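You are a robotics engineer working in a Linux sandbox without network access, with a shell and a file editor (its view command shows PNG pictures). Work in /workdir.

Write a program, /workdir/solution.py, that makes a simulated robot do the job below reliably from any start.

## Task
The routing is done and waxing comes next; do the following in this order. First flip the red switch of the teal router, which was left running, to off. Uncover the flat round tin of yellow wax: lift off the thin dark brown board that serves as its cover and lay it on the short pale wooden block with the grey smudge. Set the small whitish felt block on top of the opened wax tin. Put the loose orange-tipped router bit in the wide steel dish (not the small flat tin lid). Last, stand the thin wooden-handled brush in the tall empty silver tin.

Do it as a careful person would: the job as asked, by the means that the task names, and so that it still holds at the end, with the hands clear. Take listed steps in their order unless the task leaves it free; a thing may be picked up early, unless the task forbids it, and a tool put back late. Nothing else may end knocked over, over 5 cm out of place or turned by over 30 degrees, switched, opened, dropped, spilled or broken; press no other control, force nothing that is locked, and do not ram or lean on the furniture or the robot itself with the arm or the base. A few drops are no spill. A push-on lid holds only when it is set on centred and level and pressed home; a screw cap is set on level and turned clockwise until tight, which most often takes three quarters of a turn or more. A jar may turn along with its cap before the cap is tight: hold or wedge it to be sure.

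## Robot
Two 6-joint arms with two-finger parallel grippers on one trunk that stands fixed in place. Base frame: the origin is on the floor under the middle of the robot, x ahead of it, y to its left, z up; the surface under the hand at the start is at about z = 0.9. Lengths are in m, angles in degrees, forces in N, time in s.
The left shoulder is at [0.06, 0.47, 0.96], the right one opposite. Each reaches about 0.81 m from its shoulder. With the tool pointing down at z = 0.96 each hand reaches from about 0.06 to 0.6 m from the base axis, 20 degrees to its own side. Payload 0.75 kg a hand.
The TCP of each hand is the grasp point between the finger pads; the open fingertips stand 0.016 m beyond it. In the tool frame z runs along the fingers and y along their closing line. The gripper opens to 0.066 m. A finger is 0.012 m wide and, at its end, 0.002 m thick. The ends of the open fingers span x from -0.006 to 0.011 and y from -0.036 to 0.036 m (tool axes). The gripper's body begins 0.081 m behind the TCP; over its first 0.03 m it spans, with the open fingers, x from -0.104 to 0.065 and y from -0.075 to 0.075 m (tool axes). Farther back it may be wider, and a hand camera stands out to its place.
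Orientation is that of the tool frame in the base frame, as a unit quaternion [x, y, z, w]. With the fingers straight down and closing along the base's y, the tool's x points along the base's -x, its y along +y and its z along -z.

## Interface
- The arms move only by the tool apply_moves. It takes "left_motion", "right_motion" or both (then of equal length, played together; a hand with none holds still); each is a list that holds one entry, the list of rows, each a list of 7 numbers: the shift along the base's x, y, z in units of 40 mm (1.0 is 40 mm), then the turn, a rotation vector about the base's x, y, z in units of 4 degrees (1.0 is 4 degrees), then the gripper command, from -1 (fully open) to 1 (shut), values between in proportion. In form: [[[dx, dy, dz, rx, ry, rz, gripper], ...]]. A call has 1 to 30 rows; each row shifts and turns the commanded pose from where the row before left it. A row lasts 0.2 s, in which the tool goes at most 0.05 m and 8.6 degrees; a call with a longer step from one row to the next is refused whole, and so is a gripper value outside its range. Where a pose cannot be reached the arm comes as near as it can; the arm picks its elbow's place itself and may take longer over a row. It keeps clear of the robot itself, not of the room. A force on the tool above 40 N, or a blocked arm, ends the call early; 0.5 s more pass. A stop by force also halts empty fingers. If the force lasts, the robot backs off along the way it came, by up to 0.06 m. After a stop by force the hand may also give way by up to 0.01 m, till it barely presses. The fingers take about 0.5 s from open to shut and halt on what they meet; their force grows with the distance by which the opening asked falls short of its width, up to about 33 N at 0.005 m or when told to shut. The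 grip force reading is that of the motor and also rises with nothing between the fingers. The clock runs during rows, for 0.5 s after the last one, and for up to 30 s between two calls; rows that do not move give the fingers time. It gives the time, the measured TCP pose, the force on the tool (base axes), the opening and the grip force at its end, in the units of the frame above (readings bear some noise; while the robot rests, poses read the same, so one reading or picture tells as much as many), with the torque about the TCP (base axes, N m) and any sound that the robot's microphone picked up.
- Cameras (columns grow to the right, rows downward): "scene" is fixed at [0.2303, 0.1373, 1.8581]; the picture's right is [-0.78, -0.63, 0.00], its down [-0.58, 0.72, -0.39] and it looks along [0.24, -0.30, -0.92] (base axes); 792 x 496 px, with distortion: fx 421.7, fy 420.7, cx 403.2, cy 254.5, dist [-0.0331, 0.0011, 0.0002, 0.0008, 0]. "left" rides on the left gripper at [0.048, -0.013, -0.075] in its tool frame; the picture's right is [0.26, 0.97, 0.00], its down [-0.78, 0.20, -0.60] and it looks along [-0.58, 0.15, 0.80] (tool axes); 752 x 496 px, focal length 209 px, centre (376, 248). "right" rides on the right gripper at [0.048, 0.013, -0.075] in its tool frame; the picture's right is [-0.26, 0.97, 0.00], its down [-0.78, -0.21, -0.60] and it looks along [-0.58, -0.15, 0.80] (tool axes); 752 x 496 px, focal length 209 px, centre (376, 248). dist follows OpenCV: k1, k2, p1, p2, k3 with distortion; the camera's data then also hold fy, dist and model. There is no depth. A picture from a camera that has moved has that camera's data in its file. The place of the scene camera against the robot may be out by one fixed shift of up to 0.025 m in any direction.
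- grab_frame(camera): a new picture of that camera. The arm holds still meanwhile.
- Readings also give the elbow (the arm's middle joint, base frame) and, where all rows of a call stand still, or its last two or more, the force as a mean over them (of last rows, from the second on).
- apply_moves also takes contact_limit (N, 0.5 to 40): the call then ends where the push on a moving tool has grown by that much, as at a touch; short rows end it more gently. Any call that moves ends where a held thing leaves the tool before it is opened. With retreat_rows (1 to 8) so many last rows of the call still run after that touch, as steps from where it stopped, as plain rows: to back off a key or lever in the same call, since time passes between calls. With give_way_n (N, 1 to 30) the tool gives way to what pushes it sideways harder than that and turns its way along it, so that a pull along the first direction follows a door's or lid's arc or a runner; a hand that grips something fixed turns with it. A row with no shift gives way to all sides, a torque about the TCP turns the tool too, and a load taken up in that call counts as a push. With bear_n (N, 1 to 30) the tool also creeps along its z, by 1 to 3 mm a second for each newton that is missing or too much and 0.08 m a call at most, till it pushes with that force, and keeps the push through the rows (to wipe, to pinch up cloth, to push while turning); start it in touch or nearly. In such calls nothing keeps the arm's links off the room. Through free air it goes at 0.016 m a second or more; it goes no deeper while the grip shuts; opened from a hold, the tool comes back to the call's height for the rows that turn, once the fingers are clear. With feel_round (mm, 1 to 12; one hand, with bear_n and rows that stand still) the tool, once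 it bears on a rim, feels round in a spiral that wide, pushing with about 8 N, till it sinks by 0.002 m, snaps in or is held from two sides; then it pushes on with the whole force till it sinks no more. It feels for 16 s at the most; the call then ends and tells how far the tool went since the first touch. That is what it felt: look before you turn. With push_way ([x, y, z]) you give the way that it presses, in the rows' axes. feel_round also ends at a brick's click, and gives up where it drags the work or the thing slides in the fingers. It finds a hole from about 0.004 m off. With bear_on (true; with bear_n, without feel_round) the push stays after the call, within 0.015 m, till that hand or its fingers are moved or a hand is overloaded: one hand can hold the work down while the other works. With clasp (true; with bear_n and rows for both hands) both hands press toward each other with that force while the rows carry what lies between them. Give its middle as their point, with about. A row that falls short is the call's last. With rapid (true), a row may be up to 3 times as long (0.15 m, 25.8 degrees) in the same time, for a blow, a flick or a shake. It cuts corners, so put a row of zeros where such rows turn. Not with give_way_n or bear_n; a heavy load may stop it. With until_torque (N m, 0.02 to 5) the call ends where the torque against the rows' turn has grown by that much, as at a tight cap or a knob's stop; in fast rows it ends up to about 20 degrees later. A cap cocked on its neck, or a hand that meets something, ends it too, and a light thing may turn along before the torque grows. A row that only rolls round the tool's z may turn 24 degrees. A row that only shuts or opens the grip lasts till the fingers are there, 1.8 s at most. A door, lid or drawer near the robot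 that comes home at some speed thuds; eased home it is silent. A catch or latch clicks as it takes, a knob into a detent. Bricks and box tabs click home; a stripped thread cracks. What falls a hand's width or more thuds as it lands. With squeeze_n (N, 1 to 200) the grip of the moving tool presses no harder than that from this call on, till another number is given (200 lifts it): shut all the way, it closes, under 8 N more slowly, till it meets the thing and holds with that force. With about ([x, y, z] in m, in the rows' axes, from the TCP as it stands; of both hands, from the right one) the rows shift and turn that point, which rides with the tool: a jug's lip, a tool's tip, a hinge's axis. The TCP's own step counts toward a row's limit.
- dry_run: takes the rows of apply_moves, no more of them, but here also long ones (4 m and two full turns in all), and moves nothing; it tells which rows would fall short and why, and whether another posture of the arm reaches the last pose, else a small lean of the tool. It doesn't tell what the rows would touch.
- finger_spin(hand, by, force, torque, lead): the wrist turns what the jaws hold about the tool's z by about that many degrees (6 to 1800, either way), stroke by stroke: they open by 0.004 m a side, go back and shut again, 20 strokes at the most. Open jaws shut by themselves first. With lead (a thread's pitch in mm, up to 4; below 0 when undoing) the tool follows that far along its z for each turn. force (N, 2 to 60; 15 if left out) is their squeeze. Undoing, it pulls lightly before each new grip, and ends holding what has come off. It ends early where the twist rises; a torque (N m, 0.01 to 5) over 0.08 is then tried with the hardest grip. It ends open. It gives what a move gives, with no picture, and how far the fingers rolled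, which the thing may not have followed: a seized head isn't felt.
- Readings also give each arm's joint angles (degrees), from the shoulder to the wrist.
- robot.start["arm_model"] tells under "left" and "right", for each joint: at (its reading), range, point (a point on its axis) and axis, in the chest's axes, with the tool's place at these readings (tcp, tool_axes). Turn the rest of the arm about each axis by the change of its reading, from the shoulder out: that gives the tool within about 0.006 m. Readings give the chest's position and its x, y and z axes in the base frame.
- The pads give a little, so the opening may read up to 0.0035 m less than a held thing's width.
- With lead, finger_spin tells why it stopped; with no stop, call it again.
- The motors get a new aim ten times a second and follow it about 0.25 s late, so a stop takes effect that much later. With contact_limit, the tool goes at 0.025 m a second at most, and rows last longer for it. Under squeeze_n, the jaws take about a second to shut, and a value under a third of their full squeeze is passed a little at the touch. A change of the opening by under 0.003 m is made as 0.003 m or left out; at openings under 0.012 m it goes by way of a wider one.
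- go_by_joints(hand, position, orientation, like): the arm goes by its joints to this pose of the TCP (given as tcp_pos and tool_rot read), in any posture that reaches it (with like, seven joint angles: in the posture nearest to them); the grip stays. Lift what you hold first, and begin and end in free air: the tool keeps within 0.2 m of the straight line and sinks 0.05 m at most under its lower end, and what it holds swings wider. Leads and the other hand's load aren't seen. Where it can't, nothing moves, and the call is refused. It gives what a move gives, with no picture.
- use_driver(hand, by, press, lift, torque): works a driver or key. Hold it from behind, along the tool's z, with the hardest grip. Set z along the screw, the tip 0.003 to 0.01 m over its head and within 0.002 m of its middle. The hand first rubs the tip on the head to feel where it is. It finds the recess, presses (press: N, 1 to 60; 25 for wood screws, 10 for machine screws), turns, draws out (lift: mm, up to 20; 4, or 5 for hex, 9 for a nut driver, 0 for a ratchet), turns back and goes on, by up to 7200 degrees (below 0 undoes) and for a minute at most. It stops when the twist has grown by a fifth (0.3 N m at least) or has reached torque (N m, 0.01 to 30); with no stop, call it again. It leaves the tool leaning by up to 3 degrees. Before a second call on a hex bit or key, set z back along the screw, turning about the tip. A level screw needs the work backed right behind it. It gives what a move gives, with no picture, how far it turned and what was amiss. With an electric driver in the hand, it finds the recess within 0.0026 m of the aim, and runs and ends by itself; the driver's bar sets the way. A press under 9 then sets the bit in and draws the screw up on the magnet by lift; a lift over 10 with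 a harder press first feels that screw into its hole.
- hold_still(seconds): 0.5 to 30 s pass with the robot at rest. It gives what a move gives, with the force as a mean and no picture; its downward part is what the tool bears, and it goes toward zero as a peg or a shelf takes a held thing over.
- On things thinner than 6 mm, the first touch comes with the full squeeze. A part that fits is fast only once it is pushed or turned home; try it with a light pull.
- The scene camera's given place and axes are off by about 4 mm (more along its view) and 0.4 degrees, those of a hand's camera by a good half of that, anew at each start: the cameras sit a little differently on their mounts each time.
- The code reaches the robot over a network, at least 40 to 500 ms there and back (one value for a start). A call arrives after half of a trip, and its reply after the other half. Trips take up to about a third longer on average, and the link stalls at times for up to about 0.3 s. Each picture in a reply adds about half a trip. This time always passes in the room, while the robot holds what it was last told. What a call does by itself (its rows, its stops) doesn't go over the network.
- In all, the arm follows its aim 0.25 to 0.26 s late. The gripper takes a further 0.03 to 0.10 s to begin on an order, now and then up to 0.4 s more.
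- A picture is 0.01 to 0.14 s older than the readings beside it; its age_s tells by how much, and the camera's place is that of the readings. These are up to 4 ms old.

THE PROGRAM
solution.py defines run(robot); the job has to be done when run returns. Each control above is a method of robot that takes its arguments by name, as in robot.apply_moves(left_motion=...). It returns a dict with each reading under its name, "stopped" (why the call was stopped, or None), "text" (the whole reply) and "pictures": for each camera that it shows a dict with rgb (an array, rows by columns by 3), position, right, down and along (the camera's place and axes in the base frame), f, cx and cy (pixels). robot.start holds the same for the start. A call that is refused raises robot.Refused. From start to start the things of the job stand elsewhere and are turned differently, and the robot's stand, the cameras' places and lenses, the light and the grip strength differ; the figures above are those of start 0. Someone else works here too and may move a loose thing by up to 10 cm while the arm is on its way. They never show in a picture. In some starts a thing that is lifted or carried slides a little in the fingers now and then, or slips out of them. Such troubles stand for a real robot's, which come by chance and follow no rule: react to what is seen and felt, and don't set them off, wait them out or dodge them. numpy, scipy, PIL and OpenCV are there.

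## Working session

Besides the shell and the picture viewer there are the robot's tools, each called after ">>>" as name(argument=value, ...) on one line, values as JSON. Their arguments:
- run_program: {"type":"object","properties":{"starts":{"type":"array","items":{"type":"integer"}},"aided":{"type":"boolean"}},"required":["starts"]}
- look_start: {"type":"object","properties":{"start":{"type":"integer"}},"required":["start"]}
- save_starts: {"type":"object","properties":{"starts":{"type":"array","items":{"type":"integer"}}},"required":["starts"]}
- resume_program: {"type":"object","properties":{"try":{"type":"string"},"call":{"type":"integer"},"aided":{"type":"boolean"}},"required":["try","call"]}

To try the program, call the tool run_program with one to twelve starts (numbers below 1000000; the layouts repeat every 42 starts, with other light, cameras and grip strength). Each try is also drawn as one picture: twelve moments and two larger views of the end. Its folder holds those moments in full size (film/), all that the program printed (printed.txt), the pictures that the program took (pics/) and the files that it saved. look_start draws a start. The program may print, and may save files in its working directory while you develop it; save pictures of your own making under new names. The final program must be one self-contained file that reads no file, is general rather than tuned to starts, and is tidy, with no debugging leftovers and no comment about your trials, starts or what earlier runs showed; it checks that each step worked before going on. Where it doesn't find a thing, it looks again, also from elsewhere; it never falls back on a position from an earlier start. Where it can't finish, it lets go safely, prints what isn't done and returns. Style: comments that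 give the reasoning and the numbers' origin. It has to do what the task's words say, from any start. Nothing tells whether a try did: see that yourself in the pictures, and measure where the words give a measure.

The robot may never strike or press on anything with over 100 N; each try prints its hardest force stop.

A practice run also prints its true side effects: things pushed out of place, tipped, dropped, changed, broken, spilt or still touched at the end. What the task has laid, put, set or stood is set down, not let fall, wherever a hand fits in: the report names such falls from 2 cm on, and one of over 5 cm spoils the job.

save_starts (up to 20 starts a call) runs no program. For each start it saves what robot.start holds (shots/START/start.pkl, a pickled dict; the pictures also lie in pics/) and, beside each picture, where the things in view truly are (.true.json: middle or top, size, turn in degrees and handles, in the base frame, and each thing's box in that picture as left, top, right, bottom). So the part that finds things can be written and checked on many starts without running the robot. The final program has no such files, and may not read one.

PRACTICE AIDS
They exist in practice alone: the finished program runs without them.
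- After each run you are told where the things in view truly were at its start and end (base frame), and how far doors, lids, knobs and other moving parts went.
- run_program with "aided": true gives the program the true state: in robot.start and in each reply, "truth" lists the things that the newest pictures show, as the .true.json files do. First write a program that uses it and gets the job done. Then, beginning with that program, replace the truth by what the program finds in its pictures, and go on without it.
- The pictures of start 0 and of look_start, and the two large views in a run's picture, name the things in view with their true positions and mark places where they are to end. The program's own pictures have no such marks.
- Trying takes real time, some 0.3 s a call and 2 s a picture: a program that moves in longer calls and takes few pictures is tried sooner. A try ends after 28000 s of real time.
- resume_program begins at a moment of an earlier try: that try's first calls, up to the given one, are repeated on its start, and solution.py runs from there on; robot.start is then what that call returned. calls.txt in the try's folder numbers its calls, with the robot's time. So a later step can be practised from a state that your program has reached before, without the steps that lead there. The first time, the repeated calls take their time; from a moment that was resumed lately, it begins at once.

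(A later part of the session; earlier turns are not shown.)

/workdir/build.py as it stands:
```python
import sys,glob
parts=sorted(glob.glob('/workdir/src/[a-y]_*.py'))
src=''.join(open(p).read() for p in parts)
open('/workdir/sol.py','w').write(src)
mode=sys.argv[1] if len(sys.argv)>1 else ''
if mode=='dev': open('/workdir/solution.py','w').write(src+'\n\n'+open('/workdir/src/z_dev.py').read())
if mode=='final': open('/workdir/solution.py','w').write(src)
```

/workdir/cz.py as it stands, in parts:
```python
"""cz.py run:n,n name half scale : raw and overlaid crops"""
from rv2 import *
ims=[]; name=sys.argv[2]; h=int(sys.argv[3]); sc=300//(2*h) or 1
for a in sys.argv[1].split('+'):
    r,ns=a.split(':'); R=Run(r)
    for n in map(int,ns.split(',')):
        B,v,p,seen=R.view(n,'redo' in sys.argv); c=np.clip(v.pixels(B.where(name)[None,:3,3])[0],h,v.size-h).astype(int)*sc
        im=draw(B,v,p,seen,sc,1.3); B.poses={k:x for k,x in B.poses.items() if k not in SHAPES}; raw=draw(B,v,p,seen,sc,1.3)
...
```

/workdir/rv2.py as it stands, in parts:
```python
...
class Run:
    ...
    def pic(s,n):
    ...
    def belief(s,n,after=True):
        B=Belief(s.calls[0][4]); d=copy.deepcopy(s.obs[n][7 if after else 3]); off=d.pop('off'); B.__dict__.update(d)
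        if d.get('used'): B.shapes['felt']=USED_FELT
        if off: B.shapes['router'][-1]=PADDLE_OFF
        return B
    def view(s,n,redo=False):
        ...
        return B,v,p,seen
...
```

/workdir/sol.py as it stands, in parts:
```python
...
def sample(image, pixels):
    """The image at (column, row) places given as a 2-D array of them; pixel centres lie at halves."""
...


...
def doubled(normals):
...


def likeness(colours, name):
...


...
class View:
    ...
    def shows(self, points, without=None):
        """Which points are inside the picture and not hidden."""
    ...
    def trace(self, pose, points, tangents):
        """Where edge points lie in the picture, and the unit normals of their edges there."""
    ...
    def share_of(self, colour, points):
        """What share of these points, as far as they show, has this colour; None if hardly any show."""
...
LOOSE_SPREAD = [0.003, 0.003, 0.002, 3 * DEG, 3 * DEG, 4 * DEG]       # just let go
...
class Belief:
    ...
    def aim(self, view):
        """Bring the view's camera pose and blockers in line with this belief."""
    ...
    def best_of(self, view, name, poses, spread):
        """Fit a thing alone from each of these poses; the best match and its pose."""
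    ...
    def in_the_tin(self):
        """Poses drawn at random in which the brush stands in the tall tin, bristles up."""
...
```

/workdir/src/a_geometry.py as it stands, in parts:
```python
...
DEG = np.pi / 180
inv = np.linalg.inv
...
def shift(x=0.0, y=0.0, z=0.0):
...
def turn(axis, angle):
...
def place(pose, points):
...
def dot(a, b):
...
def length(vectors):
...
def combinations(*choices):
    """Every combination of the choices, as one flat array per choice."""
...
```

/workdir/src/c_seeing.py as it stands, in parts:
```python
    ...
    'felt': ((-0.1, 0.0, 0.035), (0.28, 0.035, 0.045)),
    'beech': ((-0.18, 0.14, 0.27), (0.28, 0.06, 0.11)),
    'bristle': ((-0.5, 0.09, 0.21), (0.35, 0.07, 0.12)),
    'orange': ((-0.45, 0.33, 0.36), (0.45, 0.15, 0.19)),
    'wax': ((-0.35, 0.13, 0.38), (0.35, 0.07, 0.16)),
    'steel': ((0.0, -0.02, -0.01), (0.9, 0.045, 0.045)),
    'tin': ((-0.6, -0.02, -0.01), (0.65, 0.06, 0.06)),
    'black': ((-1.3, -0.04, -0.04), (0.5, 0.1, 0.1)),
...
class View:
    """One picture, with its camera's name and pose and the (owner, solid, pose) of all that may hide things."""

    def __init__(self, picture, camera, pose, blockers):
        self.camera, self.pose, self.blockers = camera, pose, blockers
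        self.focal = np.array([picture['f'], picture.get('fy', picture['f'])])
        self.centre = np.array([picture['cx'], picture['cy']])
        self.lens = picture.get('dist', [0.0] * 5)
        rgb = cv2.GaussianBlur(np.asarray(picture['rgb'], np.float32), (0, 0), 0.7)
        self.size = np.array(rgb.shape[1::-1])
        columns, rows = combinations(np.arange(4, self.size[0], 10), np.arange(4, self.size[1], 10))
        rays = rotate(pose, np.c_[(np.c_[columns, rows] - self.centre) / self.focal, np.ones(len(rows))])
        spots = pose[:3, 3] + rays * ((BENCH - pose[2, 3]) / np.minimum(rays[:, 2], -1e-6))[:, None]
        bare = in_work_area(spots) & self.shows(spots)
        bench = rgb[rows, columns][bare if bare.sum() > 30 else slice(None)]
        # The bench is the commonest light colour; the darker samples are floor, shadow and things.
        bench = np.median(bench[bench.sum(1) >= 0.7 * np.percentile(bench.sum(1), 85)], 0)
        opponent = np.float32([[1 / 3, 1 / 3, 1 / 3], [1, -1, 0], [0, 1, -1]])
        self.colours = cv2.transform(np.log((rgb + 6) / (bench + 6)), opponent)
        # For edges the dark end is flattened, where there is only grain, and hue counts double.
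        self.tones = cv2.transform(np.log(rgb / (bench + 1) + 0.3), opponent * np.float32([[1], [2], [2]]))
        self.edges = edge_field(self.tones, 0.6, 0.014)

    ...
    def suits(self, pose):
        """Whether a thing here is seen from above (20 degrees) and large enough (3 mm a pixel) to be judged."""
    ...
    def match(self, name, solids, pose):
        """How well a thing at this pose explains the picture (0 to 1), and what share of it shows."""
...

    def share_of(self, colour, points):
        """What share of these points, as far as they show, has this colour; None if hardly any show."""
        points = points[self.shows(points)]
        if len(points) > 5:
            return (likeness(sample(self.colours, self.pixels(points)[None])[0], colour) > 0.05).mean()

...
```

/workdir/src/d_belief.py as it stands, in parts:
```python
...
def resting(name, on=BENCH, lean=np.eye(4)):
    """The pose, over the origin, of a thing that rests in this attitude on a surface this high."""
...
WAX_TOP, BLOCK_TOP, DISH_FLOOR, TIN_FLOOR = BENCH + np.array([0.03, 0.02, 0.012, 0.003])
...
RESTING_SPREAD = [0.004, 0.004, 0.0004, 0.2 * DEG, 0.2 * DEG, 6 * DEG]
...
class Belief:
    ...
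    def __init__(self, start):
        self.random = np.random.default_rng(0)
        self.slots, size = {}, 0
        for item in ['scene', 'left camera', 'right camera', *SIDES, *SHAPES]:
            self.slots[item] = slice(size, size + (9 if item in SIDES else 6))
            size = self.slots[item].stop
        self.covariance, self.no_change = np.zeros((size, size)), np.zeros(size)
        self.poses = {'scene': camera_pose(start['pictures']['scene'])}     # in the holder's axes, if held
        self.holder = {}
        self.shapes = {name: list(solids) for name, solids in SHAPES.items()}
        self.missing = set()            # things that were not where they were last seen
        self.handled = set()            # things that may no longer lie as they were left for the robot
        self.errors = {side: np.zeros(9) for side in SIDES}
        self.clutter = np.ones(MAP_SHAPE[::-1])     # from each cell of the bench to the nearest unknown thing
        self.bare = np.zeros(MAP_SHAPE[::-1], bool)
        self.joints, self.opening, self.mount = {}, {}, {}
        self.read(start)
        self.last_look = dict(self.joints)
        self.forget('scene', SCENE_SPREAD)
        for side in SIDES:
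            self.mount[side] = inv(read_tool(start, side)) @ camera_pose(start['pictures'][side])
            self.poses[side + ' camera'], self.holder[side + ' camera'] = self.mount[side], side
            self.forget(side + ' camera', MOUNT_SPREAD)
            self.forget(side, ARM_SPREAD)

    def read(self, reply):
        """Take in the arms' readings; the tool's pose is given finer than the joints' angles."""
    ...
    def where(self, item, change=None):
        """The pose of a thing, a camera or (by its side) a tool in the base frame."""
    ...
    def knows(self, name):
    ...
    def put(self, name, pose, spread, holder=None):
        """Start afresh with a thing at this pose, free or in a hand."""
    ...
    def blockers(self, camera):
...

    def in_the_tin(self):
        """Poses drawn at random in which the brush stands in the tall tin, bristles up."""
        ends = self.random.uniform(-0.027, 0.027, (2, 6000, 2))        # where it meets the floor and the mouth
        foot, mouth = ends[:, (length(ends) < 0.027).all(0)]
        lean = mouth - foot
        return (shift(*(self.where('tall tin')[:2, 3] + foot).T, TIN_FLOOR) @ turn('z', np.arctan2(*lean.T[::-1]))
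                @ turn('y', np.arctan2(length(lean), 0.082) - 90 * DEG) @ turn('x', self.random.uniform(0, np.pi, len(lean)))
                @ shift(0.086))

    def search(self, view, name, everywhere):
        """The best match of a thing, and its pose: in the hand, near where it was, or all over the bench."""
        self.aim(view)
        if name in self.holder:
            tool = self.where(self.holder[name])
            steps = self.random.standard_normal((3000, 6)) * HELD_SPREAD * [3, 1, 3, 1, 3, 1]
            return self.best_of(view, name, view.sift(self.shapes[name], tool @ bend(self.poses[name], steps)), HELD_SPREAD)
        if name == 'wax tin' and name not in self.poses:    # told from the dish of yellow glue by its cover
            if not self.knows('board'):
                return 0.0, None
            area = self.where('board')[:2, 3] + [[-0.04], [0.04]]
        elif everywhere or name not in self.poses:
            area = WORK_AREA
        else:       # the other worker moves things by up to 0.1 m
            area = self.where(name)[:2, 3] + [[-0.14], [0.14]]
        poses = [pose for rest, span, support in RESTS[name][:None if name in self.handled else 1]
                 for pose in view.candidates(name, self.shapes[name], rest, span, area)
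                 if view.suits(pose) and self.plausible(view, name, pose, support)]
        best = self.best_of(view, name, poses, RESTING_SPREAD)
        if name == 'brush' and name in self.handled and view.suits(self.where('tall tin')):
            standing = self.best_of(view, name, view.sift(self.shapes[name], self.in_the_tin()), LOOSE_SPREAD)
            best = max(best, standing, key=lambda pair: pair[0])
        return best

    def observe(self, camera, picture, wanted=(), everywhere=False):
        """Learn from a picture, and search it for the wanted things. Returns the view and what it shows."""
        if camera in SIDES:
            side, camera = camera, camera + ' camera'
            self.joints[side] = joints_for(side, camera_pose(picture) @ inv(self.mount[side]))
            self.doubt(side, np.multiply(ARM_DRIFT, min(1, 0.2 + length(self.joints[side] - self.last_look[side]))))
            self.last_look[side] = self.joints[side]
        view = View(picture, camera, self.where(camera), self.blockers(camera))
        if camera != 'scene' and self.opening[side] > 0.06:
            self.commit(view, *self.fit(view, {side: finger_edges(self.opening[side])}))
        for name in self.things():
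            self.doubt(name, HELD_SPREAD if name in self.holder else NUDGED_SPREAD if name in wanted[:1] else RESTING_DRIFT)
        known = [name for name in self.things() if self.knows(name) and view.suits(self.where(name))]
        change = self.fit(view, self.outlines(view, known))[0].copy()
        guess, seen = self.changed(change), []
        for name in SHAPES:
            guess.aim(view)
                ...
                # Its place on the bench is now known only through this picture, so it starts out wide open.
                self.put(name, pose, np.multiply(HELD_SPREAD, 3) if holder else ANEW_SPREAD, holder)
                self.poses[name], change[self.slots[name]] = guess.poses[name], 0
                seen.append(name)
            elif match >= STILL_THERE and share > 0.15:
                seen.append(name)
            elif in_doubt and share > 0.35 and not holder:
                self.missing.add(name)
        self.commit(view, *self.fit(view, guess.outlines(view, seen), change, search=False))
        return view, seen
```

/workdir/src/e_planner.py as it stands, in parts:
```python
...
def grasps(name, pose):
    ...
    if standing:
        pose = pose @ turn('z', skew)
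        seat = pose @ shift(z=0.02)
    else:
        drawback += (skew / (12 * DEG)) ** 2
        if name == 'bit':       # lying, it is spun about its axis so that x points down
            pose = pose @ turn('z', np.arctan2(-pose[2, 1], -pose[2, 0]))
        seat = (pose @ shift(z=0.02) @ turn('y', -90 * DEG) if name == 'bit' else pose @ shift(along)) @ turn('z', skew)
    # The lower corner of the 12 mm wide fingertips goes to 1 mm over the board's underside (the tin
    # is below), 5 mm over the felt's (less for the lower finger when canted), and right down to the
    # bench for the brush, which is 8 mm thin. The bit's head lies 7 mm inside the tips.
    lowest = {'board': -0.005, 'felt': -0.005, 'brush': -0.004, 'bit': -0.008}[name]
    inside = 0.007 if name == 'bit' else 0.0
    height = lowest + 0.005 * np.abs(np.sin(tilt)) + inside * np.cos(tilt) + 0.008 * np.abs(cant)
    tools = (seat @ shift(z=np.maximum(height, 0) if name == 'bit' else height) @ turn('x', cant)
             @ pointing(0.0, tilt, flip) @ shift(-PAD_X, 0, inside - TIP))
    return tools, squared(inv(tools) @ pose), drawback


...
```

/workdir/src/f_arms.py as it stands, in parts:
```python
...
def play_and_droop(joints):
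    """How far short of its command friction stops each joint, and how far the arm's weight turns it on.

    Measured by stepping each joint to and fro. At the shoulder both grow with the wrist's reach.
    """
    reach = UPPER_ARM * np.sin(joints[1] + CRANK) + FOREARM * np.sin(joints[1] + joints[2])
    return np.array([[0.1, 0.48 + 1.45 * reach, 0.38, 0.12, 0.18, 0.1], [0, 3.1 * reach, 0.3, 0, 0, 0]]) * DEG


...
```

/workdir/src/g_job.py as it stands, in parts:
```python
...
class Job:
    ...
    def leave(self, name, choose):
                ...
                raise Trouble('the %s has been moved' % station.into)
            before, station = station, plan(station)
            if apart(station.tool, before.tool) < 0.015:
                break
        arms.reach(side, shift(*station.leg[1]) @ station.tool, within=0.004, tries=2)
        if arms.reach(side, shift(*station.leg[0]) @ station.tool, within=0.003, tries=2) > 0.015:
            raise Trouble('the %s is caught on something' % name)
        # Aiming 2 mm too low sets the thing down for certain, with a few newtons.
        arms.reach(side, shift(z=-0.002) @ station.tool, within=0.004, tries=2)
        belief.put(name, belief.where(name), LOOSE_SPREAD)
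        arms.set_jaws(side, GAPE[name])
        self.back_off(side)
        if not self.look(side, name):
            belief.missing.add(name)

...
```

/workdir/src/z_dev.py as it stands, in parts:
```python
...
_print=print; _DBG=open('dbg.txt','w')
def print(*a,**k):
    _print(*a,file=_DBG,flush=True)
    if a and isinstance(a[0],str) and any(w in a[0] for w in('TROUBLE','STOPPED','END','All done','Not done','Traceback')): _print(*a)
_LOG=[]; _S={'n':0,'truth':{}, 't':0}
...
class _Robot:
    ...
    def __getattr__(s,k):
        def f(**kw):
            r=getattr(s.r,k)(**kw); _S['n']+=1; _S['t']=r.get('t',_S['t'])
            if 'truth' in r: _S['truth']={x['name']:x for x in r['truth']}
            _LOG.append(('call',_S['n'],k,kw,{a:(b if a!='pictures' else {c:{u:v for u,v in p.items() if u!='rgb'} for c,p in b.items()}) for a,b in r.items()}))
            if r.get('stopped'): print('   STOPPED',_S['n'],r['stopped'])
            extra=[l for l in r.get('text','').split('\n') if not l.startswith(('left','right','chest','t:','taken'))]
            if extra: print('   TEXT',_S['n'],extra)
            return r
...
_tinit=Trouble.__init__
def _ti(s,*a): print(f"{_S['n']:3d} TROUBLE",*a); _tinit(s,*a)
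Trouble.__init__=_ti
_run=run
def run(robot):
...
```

View /workdir/v/a.png

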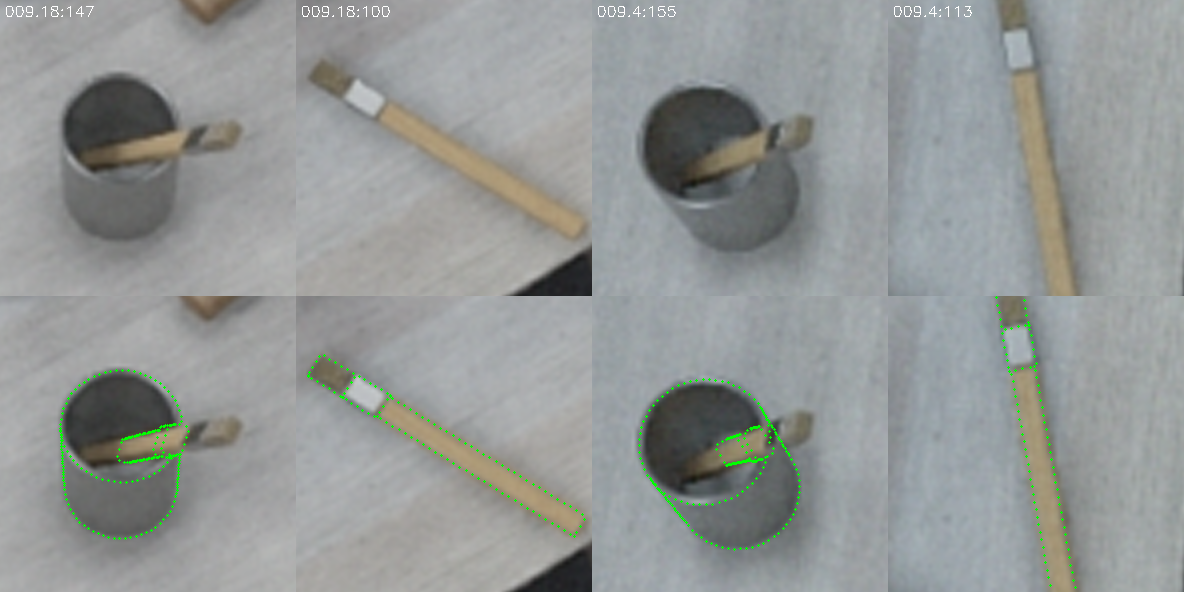

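```bash
cd /workdir && export OMP_NUM_THREADS=1 && cat > ed.py <<'E'
def rep(p,a,b,n=1):
    p='src/'+p if '/' not in p else p
    s=open(p).read(); assert s.count(a)>=1,(p,a); assert n!=1 or s.count(a)==1,('many',p,a); open(p,'w').write(s.replace(a,b))
E
python3 - <<'E'
from ed import rep
rep('d_belief.py','''        ends = self.random.uniform(-0.027, 0.027, (2, 6000, 2))        # where it meets the floor and the mouth
        foot, mouth = ends[:, (length(ends) < 0.027).all(0)]
        lean = mouth - foot
''','''        # Where it meets the floor and the mouth: mostly it leans from the wall to the rim.
        angles = self.random.uniform(0, 2 * np.pi, (2, 6000))
        foot, mouth = np.minimum(self.random.uniform(0, 0.08, (2, 6000, 1)), 0.029) * np.dstack([np.cos(angles), np.sin(angles)])
        lean = mouth - foot
''')
rep('c_seeing.py','''    def __init__(self, picture, camera, pose, blockers):''','''    def __init__(self, picture, camera, pose, blockers, usual_bench=None):''')
rep('c_seeing.py','''        bench = np.median(bench[bench.sum(1) >= 0.7 * np.percentile(bench.sum(1), 85)], 0)
''','''        bench = np.median(bench[bench.sum(1) >= 0.7 * np.percentile(bench.sum(1), 85)], 0)
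        # Where under a tenth of the picture is bench, this camera's last picture is the better guide.
        self.bench = bench = bench if bare.mean() > 0.1 or usual_bench is None else usual_bench
''')
rep('d_belief.py','''        view = View(picture, camera, self.where(camera), self.blockers(camera))
''','''        view = View(picture, camera, self.where(camera), self.blockers(camera), self.bench_colour.get(camera))
        self.bench_colour[camera] = view.bench
''')
rep('d_belief.py','self.joints, self.opening, self.mount = {}, {}, {}','self.joints, self.opening, self.mount, self.bench_colour = {}, {}, {}, {}')
rep('c_seeing.py',"'beech': ((-0.18, 0.14, 0.27), (0.28, 0.06, 0.11)),","'beech': ((-0.35, 0.15, 0.29), (0.5, 0.06, 0.11)),")
rep('c_seeing.py',"'orange': ((-0.45, 0.33, 0.36), (0.45, 0.15, 0.19)),","'orange': ((-0.6, 0.33, 0.37), (0.65, 0.14, 0.18)),")
rep('c_seeing.py',"'tin': ((-0.6, -0.02, -0.01), (0.65, 0.06, 0.06)),","'tin': ((-0.7, -0.02, -0.01), (0.85, 0.06, 0.06)),")
rep('c_seeing.py',"'bristle': ((-0.5, 0.09, 0.21), (0.35, 0.07, 0.12)),","'bristle': ((-0.55, 0.09, 0.2), (0.45, 0.07, 0.12)),")
rep('e_planner.py','''    # The lower corner of the 12 mm wide fingertips goes to 1 mm over the board's underside (the tin
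    # is below), 5 mm over the felt's (less for the lower finger when canted), and right down to the
    # bench for the brush, which is 8 mm thin. The bit's head lies 7 mm inside the tips.
    lowest = {'board': -0.005, 'felt': -0.005, 'brush': -0.004, 'bit': -0.008}[name]
    inside = 0.007 if name == 'bit' else 0.0
    height = lowest + 0.005 * np.abs(np.sin(tilt)) + inside * np.cos(tilt) + 0.008 * np.abs(cant)
''','''    # The lower corner of the 12 mm wide fingertips goes to 3 mm over the board's underside (the tin
    # is below), 5 mm over the felt's (less for the lower finger when canted), and right down to the
    # bench for the brush, which is 8 mm thin. The bit's head lies 7 mm inside the tips.
    lowest = {'board': -0.003, 'felt': -0.005, 'brush': -0.0035, 'bit': -0.008}[name]
    inside = 0.007 if name == 'bit' else 0.0
    height = lowest + 0.006 * np.abs(np.sin(tilt)) + inside * np.cos(tilt) + 0.02 * np.abs(cant)
''')
rep('f_arms.py','0.48 + 1.45 * reach, 0.38,','0.48 + 1.45 * reach, 0.5,')
rep('g_job.py','shift(z=-0.002) @ station.tool, within=0.004, tries=2)','shift(z=-0.002) @ station.tool, within=0.006, tries=2)')
rep('z_dev.py',"print('   STOPPED',_S['n'],r['stopped'])","print('   STOPPED',_S['n'],r['stopped'][:80])")
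rep('z_dev.py',"if extra: print('   TEXT',_S['n'],extra)","extra=[l for l in extra if not l.startswith('stop')]\n            if extra: print('   TEXT',_S['n'],extra)")
rep('z_dev.py',"""def _ti(s,*a): print(f"{_S['n']:3d} TROUBLE",*a); _tinit(s,*a)""","""def _ti(s,*a):
    if 'stopped' not in a[0]: print(f"{_S['n']:3d} TROUBLE",*a)
    _tinit(s,*a)""")
rep('z_dev.py',"any(w in a[0] for w in('TROUBLE','STOPPED','END','All done','Not done','Traceback')): _print(*a)","any(w in a[0] for w in('TROUBLE','STOPPED','END','All done','Not done','Traceback')): _S['out']=_S.get('out',0)+1; (_S['out']<6 or 'END' in a[0] or 'done' in a[0] or 'Traceback' in a[0]) and _print(*a)")
E
python3 build.py dev; python3 - <<'E'
from rv2 import *
for r,ns in (('009.18',[136,138,145,147]),('009.4',[152,155])):
    R=Run(r)
    for n in ns:
        B=R.belief(n,False); B.bench_colour={'right camera':np.float32([143,143,144])} if r=='009.18' else {}
        _,_,cam,_,wanted,ev,seen,_=R.obs[n]; v,seen=B.observe(cam,R.pic(n),wanted,ev); P=B.where('brush')
        print(r,n,seen,v.match('brush',B.shapes['brush'],P),'lean',np.arccos(P[2,0])/DEG,P[:3,3])
E
```

```text
009.18 136 ['router', 'tall tin', 'brush'] (np.float64(0.5703063975914707), np.float64(0.48214285714285715)) lean 1.428049653173831 [ 0.58 -0.1   1.1 ]
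009.18 138 ['brush'] (np.float64(0.6413736055699877), np.float64(0.46846846846846846)) lean 1.4646511949287235 [ 0.7  -0.19  1.1 ]
009.18 145 [] (np.float64(0.15038326416847486), np.float64(0.6486486486486487)) lean 0.23139673927863788 [ 0.7  -0.19  0.99]
009.18 147 ['router', 'board', 'wax tin', 'block', 'dish', 'tall tin', 'bit', 'brush', 'felt'] (np.float64(0.581535095714903), np.float64(1.0)) lean 26.858972337377825 [ 0.68 -0.21  0.98]
009.4 152 ['dish', 'brush'] (np.float64(0.42524330473464317), np.float64(0.9150943396226415)) lean 34.2125374422812 [ 0.67 -0.25  0.97]
009.4 155 ['router', 'board', 'wax tin', 'block', 'dish', 'tall tin', 'bit', 'brush', 'felt'] (np.float64(0.4250677021164688), np.float64(1.0)) lean 26.239353949488198 [ 0.68 -0.25  0.98]
```

```bash
cd /workdir && export OMP_NUM_THREADS=1 && sed -i "s/if d.get('used'): B.shapes/B.__dict__.setdefault('bench_colour',{})\n        if d.get('used'): B.shapes/" rv2.py && python3 cz.py 009.18:147,145+009.4:155,152 brush 50 redo
```

```text
(no output)
```

View /workdir/v/a.png

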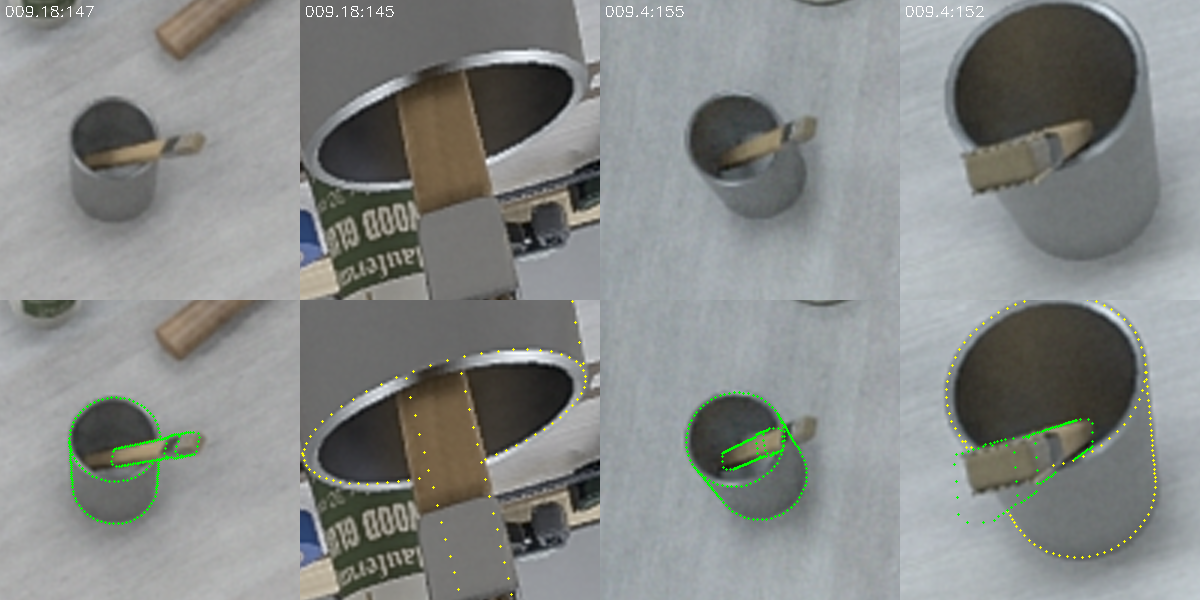

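```bash
cd /workdir && export OMP_NUM_THREADS=1 && cat > tb.py <<'E'
from rv2 import *
def sift(self, solids, poses, count=4, pw=0., cw=.3):
        eyes = place(inv(poses), self.pose[None, :3, 3])
        edges = np.vstack([solid.edges for solid in solids if solid.outline])
        edges = edges[::len(edges) // 150 + 1]
        on_rim = (dot(eyes[:, :, None] - edges[:, :1], edges[:, 2:]) > 0).sum(-1) == 1
        pixels, normals = self.trace(poses, edges[:, 0], edges[:, 1])
        found = dot(sample(cv2.GaussianBlur(self.edges, (0, 0), 1.5), pixels), doubled(normals))
        score = (found * on_rim).sum(1) / on_rim.sum(1)
        for solid in solids:
            if solid.colour:
                px = self.pixels(place(poses, solid.spots[0][::10]))
                score += cw * likeness(sample(self.colours, px), solid.colour).mean(1) / len(solids)
        score*=length(pixels.std(1))**pw
        return poses[np.argsort(-score)[:count]]
for r,ns in (('009.18',[147,124,100,145]),('009.4',[155,152,127,113]),('009.1',[28]),('009.0',[25])):
    R=Run(r)
    for n in ns:
        B,v,p,seen=R.view(n); B.missing.add('brush'); B.aim(v); o=''
        for pw,cw in ((0,.3),(0,1),(0.3,1),(0.5,1),(0,2)):
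            m,P=B.best_of(v,'brush',sift(v,B.shapes['brush'],B.in_the_tin(),6,pw,cw),LOOSE_SPREAD)
            o+=' | %.2f %2.0f'%(m,np.arccos(P[2,0])/DEG if P is not None else 0)
        a,rr=combinations(np.arange(0,360,10)*DEG,np.arange(.003,.03,.003))
        print(r,n,o,'beech share',v.share_of('beech',place(B.where('tall tin'),np.c_[rr*np.cos(a),rr*np.sin(a),0*a+.044])))
E
python3 tb.py
```

```text
009.18 147  | 0.58 27 | 0.56 27 | 0.58 31 | 0.58 31 | 0.58 31 beech share 0.24382716049382716
009.18 124  | 0.49 24 | 0.47 24 | 0.46 23 | 0.24 32 | 0.44 25 beech share 0.0
009.18 100  | 0.45 25 | 0.46 25 | 0.46 24 | 0.24 35 | 0.45 26 beech share 0.0
009.18 145  | 0.46 32 | 0.33 24 | 0.30 22 | 0.25 20 | 0.25 18 beech share 0.6172839506172839
009.4 155  | 0.42 26 | 0.41 21 | 0.51 32 | 0.52 33 | 0.44 30 beech share 0.2345679012345679
009.4 152  | 0.41 33 | 0.46 34 | 0.23 29 | 0.22 18 | 0.49 34 beech share 0.7006172839506173
009.4 127  | 0.47 23 | 0.45 21 | 0.44 23 | 0.25 10 | 0.45 22 beech share 0.0
009.4 113  | 0.49 22 | 0.47 22 | 0.47 23 | 0.26  7 | 0.47 22 beech share 0.0
009.1 28  | 0.55 20 | 0.56 18 | 0.54 21 | 0.53 15 | 0.56 21 beech share 0.0
009.0 25  | 0.38 35 | 0.33 20 | 0.36  2 | 0.34 15 | 0.34  2 beech share 0.0
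```

```bash
cd /workdir && export OMP_NUM_THREADS=1 && cat tp.py | head -30; cat > tb.py <<'E'
from rv2 import *
a,rr=combinations(np.arange(0,360,10)*DEG,np.sqrt(np.arange(.05,1,.1))*.03); M=np.c_[rr*np.cos(a),rr*np.sin(a),0*a+.044]
for r in ('009.18','009.4','009.1','009.0','007.5','007.4','007.1'):
    R=Run(r); o=''
    for n in R.obs:
        try: B,v,p,seen=R.view(n)
        except Exception as e: continue
        B.missing.add('brush'); B.aim(v); P=place(B.where('tall tin'),M); P=P[v.shows(P)]
        if len(P)<100 or R.obs[n][2]=='scene' and n>12 and 'brush' not in B.handled: continue
        c=sample(v.colours,v.pixels(P)[None])[0]; lk=likeness(c,'beech')
        o+=f"\n  {n} {R.obs[n][2]} {'H' if 'brush' in B.handled else ' '} n{len(P)} {(lk>.05).mean():.2f} {(lk>.2).mean():.2f} {(lk>.4).mean():.2f} {np.median(c,0)}"
    print(r,o)
E
python3 tb.py
```

```text
import sys,json,time,pickle,numpy as np,cv2
from sol import *
from geo import load
np.set_printoptions(precision=2,suppress=True,linewidth=220)
TN={'router':'plunge router','board':'walnut scrap','wax tin':'open wax tin','block':'maple offcut','dish':'steel parts dish','tall tin':'brush tin','bit':'widest router bit','brush':'glue brush','felt':'hard felt block'}
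def truth(s):
    D={}
    for c in('left','right','scene'):
        for x in json.load(open(f'shots/{s}/pics/000_{c}.true.json'))['things']: D[x['name']]=x
    return tposes(D.values())
def tposes(L):
    D={x['name']:x for x in L}; T={}
    for n,t in TN.items():
        if t in D:
            x=D[t]; T[n]=shift(*x['centre'])@turn('z',x['yaw']*DEG)
            if n=='router': T[n]=shift(*x['centre'][:2],BENCH)@turn('z',(x['yaw']+90)*DEG)
    if 'router' not in T and 'blue-banded battery' in D: x=D['blue-banded battery']; T['router']=shift(*x['centre'][:2],BENCH)@turn('z',(x['yaw']+90)*DEG)
    if 'router' not in T and 'wax tin' in T: T['router']=shift(T['wax tin'][0,3]+.09,T['wax tin'][1,3]-.19,BENCH)
    return T
def draw(B,view,pic,seen=(),sc=1):
    im=cv2.resize(np.ascontiguousarray(pic['rgb'][:,:,::-1]),None,fx=sc,fy=sc,interpolation=cv2.INTER_CUBIC)
    for n in B.things():
        P,T,sh=view.outline(n,B.shapes[n],B.where(n))
        col=(0,0,255) if n in B.missing else (0,255,0) if n in seen else (0,255,255)
        for q in view.pixels(place(B.where(n),P))*sc: cv2.circle(im,(int(q[0]),int(q[1])),0,col,1)
    return im
def yawerr(n,A,Bt):
    if n in('wax tin','dish','tall tin','bit'): return 0
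    e=(np.arctan2(A[1,0],A[0,0])-np.arctan2(Bt[1,0],Bt[0,0]))/DEG; m=360 if n in('brush','router') else 180
    return (e+m/2)%m-m/2
009.18 
  3 scene   n360 0.00 0.00 0.00 [-1.04 -0.04 -0.02]
  5 left   n272 0.00 0.00 0.00 [-1.1  -0.07 -0.06]
  8 right   n360 0.00 0.00 0.00 [-1.67 -0.05 -0.04]
  10 scene   n360 0.00 0.00 0.00 [-1.03 -0.04 -0.02]
  31 left   n354 0.00 0.00 0.00 [-0.63 -0.04 -0.04]
  33 left   n274 0.00 0.00 0.00 [-0.26 -0.04 -0.04]
  124 scene H n360 0.00 0.00 0.00 [-1.03 -0.04 -0.02]
  136 right H n360 0.00 0.00 0.00 [-1.7  -0.04 -0.05]
  145 right H n360 0.45 0.36 0.06 [-1.23  0.09  0.14]
  147 scene H n360 0.28 0.22 0.18 [-1.12  0.    0.03]
  148 scene H n360 0.29 0.22 0.17 [-1.11  0.    0.02]
  149 scene H n360 0.28 0.22 0.18 [-1.12 -0.01  0.03]
  150 scene H n360 0.28 0.22 0.18 [-1.12 -0.    0.03]
  151 scene H n360 0.29 0.22 0.18 [-1.11 -0.    0.03]
009.4 
  3 scene   n360 0.00 0.00 0.00 [-0.93 -0.04 -0.03]
  5 left   n236 0.00 0.00 0.00 [-1.03 -0.05 -0.05]
  8 right   n264 0.00 0.00 0.00 [-1.7  -0.06 -0.05]
  10 scene   n360 0.00 0.00 0.00 [-0.94 -0.05 -0.02]
  13 left   n360 0.00 0.00 0.00 [-1.1  -0.04 -0.04]
  23 left   n360 0.00 0.00 0.00 [-0.9  -0.02 -0.03]
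  71 left   n273 0.00 0.00 0.00 [-0.12 -0.02 -0.02]
  73 left   n220 0.00 0.00 0.00 [-0.16 -0.02 -0.01]
  80 left   n336 0.00 0.00 0.00 [-0.08 -0.03 -0.02]
  103 right   n257 0.00 0.00 0.00 [-1.6  -0.05 -0.06]
  127 scene H n360 0.00 0.00 0.00 [-0.93 -0.04 -0.02]
  142 right H n360 0.00 0.00 0.00 [-1.35 -0.05 -0.02]
  152 right H n360 0.53 0.09 0.04 [-1.28  0.09  0.18]
  155 scene H n360 0.22 0.18 0.15 [-1.07  0.03  0.06]
  156 scene H n360 0.23 0.17 0.15 [-1.06  0.03  0.07]
  157 scene H n360 0.23 0.18 0.15 [-1.06  0.02  0.08]
  158 scene H n360 0.24 0.18 0.16 [-1.07  0.03  0.06]
  159 scene H n360 0.22 0.18 0.15 [-1.06  0.03  0.07]
009.1 
  3 scene   n360 0.00 0.00 0.00 [-0.38 -0.02 -0.03]
  10 scene   n360 0.00 0.00 0.00 [-0.39 -0.02 -0.02]
009.0 
  3 scene   n360 0.00 0.00 0.00 [-1.25 -0.03 -0.01]
  5 left   n360 0.01 0.00 0.00 [-1.14 -0.03 -0.04]
  10 scene   n360 0.00 0.00 0.00 [-1.26 -0.03 -0.01]
  27 left   n289 0.03 0.00 0.00 [-0.52 -0.03 -0.03]
  29 left   n199 0.00 0.00 0.00 [-0.2  -0.03 -0.04]
007.5 
  3 scene   n360 0.00 0.00 0.00 [-1.17 -0.05 -0.02]
  8 right   n354 0.00 0.00 0.00 [-1.48 -0.05 -0.02]
  10 scene   n360 0.00 0.00 0.00 [-1.17 -0.04 -0.02]
  12 left   n360 0.00 0.00 0.00 [-1.61 -0.05 -0.05]
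  27 left   n360 0.00 0.00 0.00 [-1.67 -0.05 -0.05]
  92 right   n360 0.00 0.00 0.00 [-1.4  -0.05 -0.05]
  96 right   n104 0.00 0.00 0.00 [-2.03 -0.04 -0.05]
  104 right   n360 0.00 0.00 0.00 [-1.76 -0.03 -0.03]
  122 scene H n360 0.13 0.11 0.10 [-1.2  -0.04 -0.01]
  132 right H n360 0.50 0.31 0.27 [-1.42  0.12  0.21]
  134 scene H n360 0.23 0.17 0.14 [-1.15  0.    0.02]
007.4 
  3 scene   n360 0.00 0.00 0.00 [-0.93 -0.04 -0.03]
  5 left   n311 0.00 0.00 0.00 [-1.11 -0.06 -0.05]
  8 right   n247 0.00 0.00 0.00 [-1.65 -0.06 -0.04]
  10 scene   n360 0.00 0.00 0.00 [-0.94 -0.04 -0.03]
  13 left   n360 0.00 0.00 0.00 [-1.12 -0.03 -0.03]
  25 left   n360 0.00 0.00 0.00 [-1.15 -0.03 -0.04]
007.1 
  3 scene   n360 0.00 0.00 0.00 [-0.38 -0.02 -0.03]
  10 scene   n360 0.00 0.00 0.00 [-0.39 -0.02 -0.02]
```

```bash
cd /workdir && export OMP_NUM_THREADS=1 && python3 - <<'E'
from ed import rep
s=open('src/d_belief.py').read()
a=s.index('    def in_the_tin(self):'); b=s.index('    def search(self')
s=s[:a]+'''    def brush_stands(self, view):
        """Whether the tall tin's mouth shows wood: a tenth of it or more does with the brush in it, else none."""
        if 'brush' in self.holder or 'brush' not in self.handled or not self.knows('tall tin'):
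            return False
        angle, radius = combinations(np.arange(0, 360, 10) * DEG, 0.03 * np.sqrt(np.arange(0.05, 1, 0.1)))
        mouth = place(self.where('tall tin'), shift(radius * np.cos(angle), radius * np.sin(angle), 0.044)[:, :3, 3])
        return view.shows(mouth, 'brush').mean() > 0.5 and (view.share_of('beech', mouth, 'brush') or 0) > 0.06

'''+s[b:]
open('src/d_belief.py','w').write(s)
rep('d_belief.py','''        best = self.best_of(view, name, poses, RESTING_SPREAD)
        if name == 'brush' and name in self.handled and view.suits(self.where('tall tin')):
            standing = self.best_of(view, name, view.sift(self.shapes[name], self.in_the_tin()), LOOSE_SPREAD)
            best = max(best, standing, key=lambda pair: pair[0])
        return best
''','''        return self.best_of(view, name, poses, RESTING_SPREAD)
''')
rep('d_belief.py','''change, search=False))
        return view, seen''','''change, search=False))
        if self.brush_stands(view):     # it leans any way, and from above too little of it shows for a fit
            self.put('brush', shift(*self.where('tall tin')[:2, 3]) @ resting('brush', TIN_FLOOR, turn('y', -90 * DEG)),
                     LOOSE_SPREAD)
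            seen.append('brush')
        return view, seen''')
rep('c_seeing.py','''    def share_of(self, colour, points):''','''    def share_of(self, colour, points, without=None):''')
rep('c_seeing.py','''        points = points[self.shows(points)]
        if len(points) > 5:''','''        points = points[self.shows(points, without)]
        if len(points) > 5:''')
E
python3 build.py dev; python3 - <<'E'
from rv2 import *
for r,ns in (('009.18',[124,145,147]),('009.4',[127,152,155])):
    R=Run(r)
    for n in ns:
        B,v,p,seen=R.view(n,True); P=B.where('brush')
        print(r,n,seen,'lean',np.arccos(P[2,0])/DEG,P[:3,3])
E
```

```text
009.18 124 ['router', 'board', 'wax tin', 'block', 'dish', 'tall tin', 'bit', 'brush', 'felt'] lean 91.7540229420057 [ 0.36 -0.16  0.91]
009.18 145 ['brush'] lean 0.0 [ 0.7  -0.19  0.99]
009.18 147 ['router', 'board', 'wax tin', 'block', 'dish', 'tall tin', 'bit', 'felt', 'brush'] lean 0.0 [ 0.7  -0.19  0.99]
009.4 127 ['router', 'board', 'wax tin', 'block', 'dish', 'tall tin', 'bit', 'brush', 'felt'] lean 90.0050968453653 [0.44 0.08 0.9 ]
009.4 152 ['dish', 'brush'] lean 0.0 [ 0.69 -0.26  0.99]
009.4 155 ['router', 'board', 'wax tin', 'block', 'dish', 'tall tin', 'bit', 'felt', 'brush'] lean 0.0 [ 0.69 -0.26  0.99]
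```

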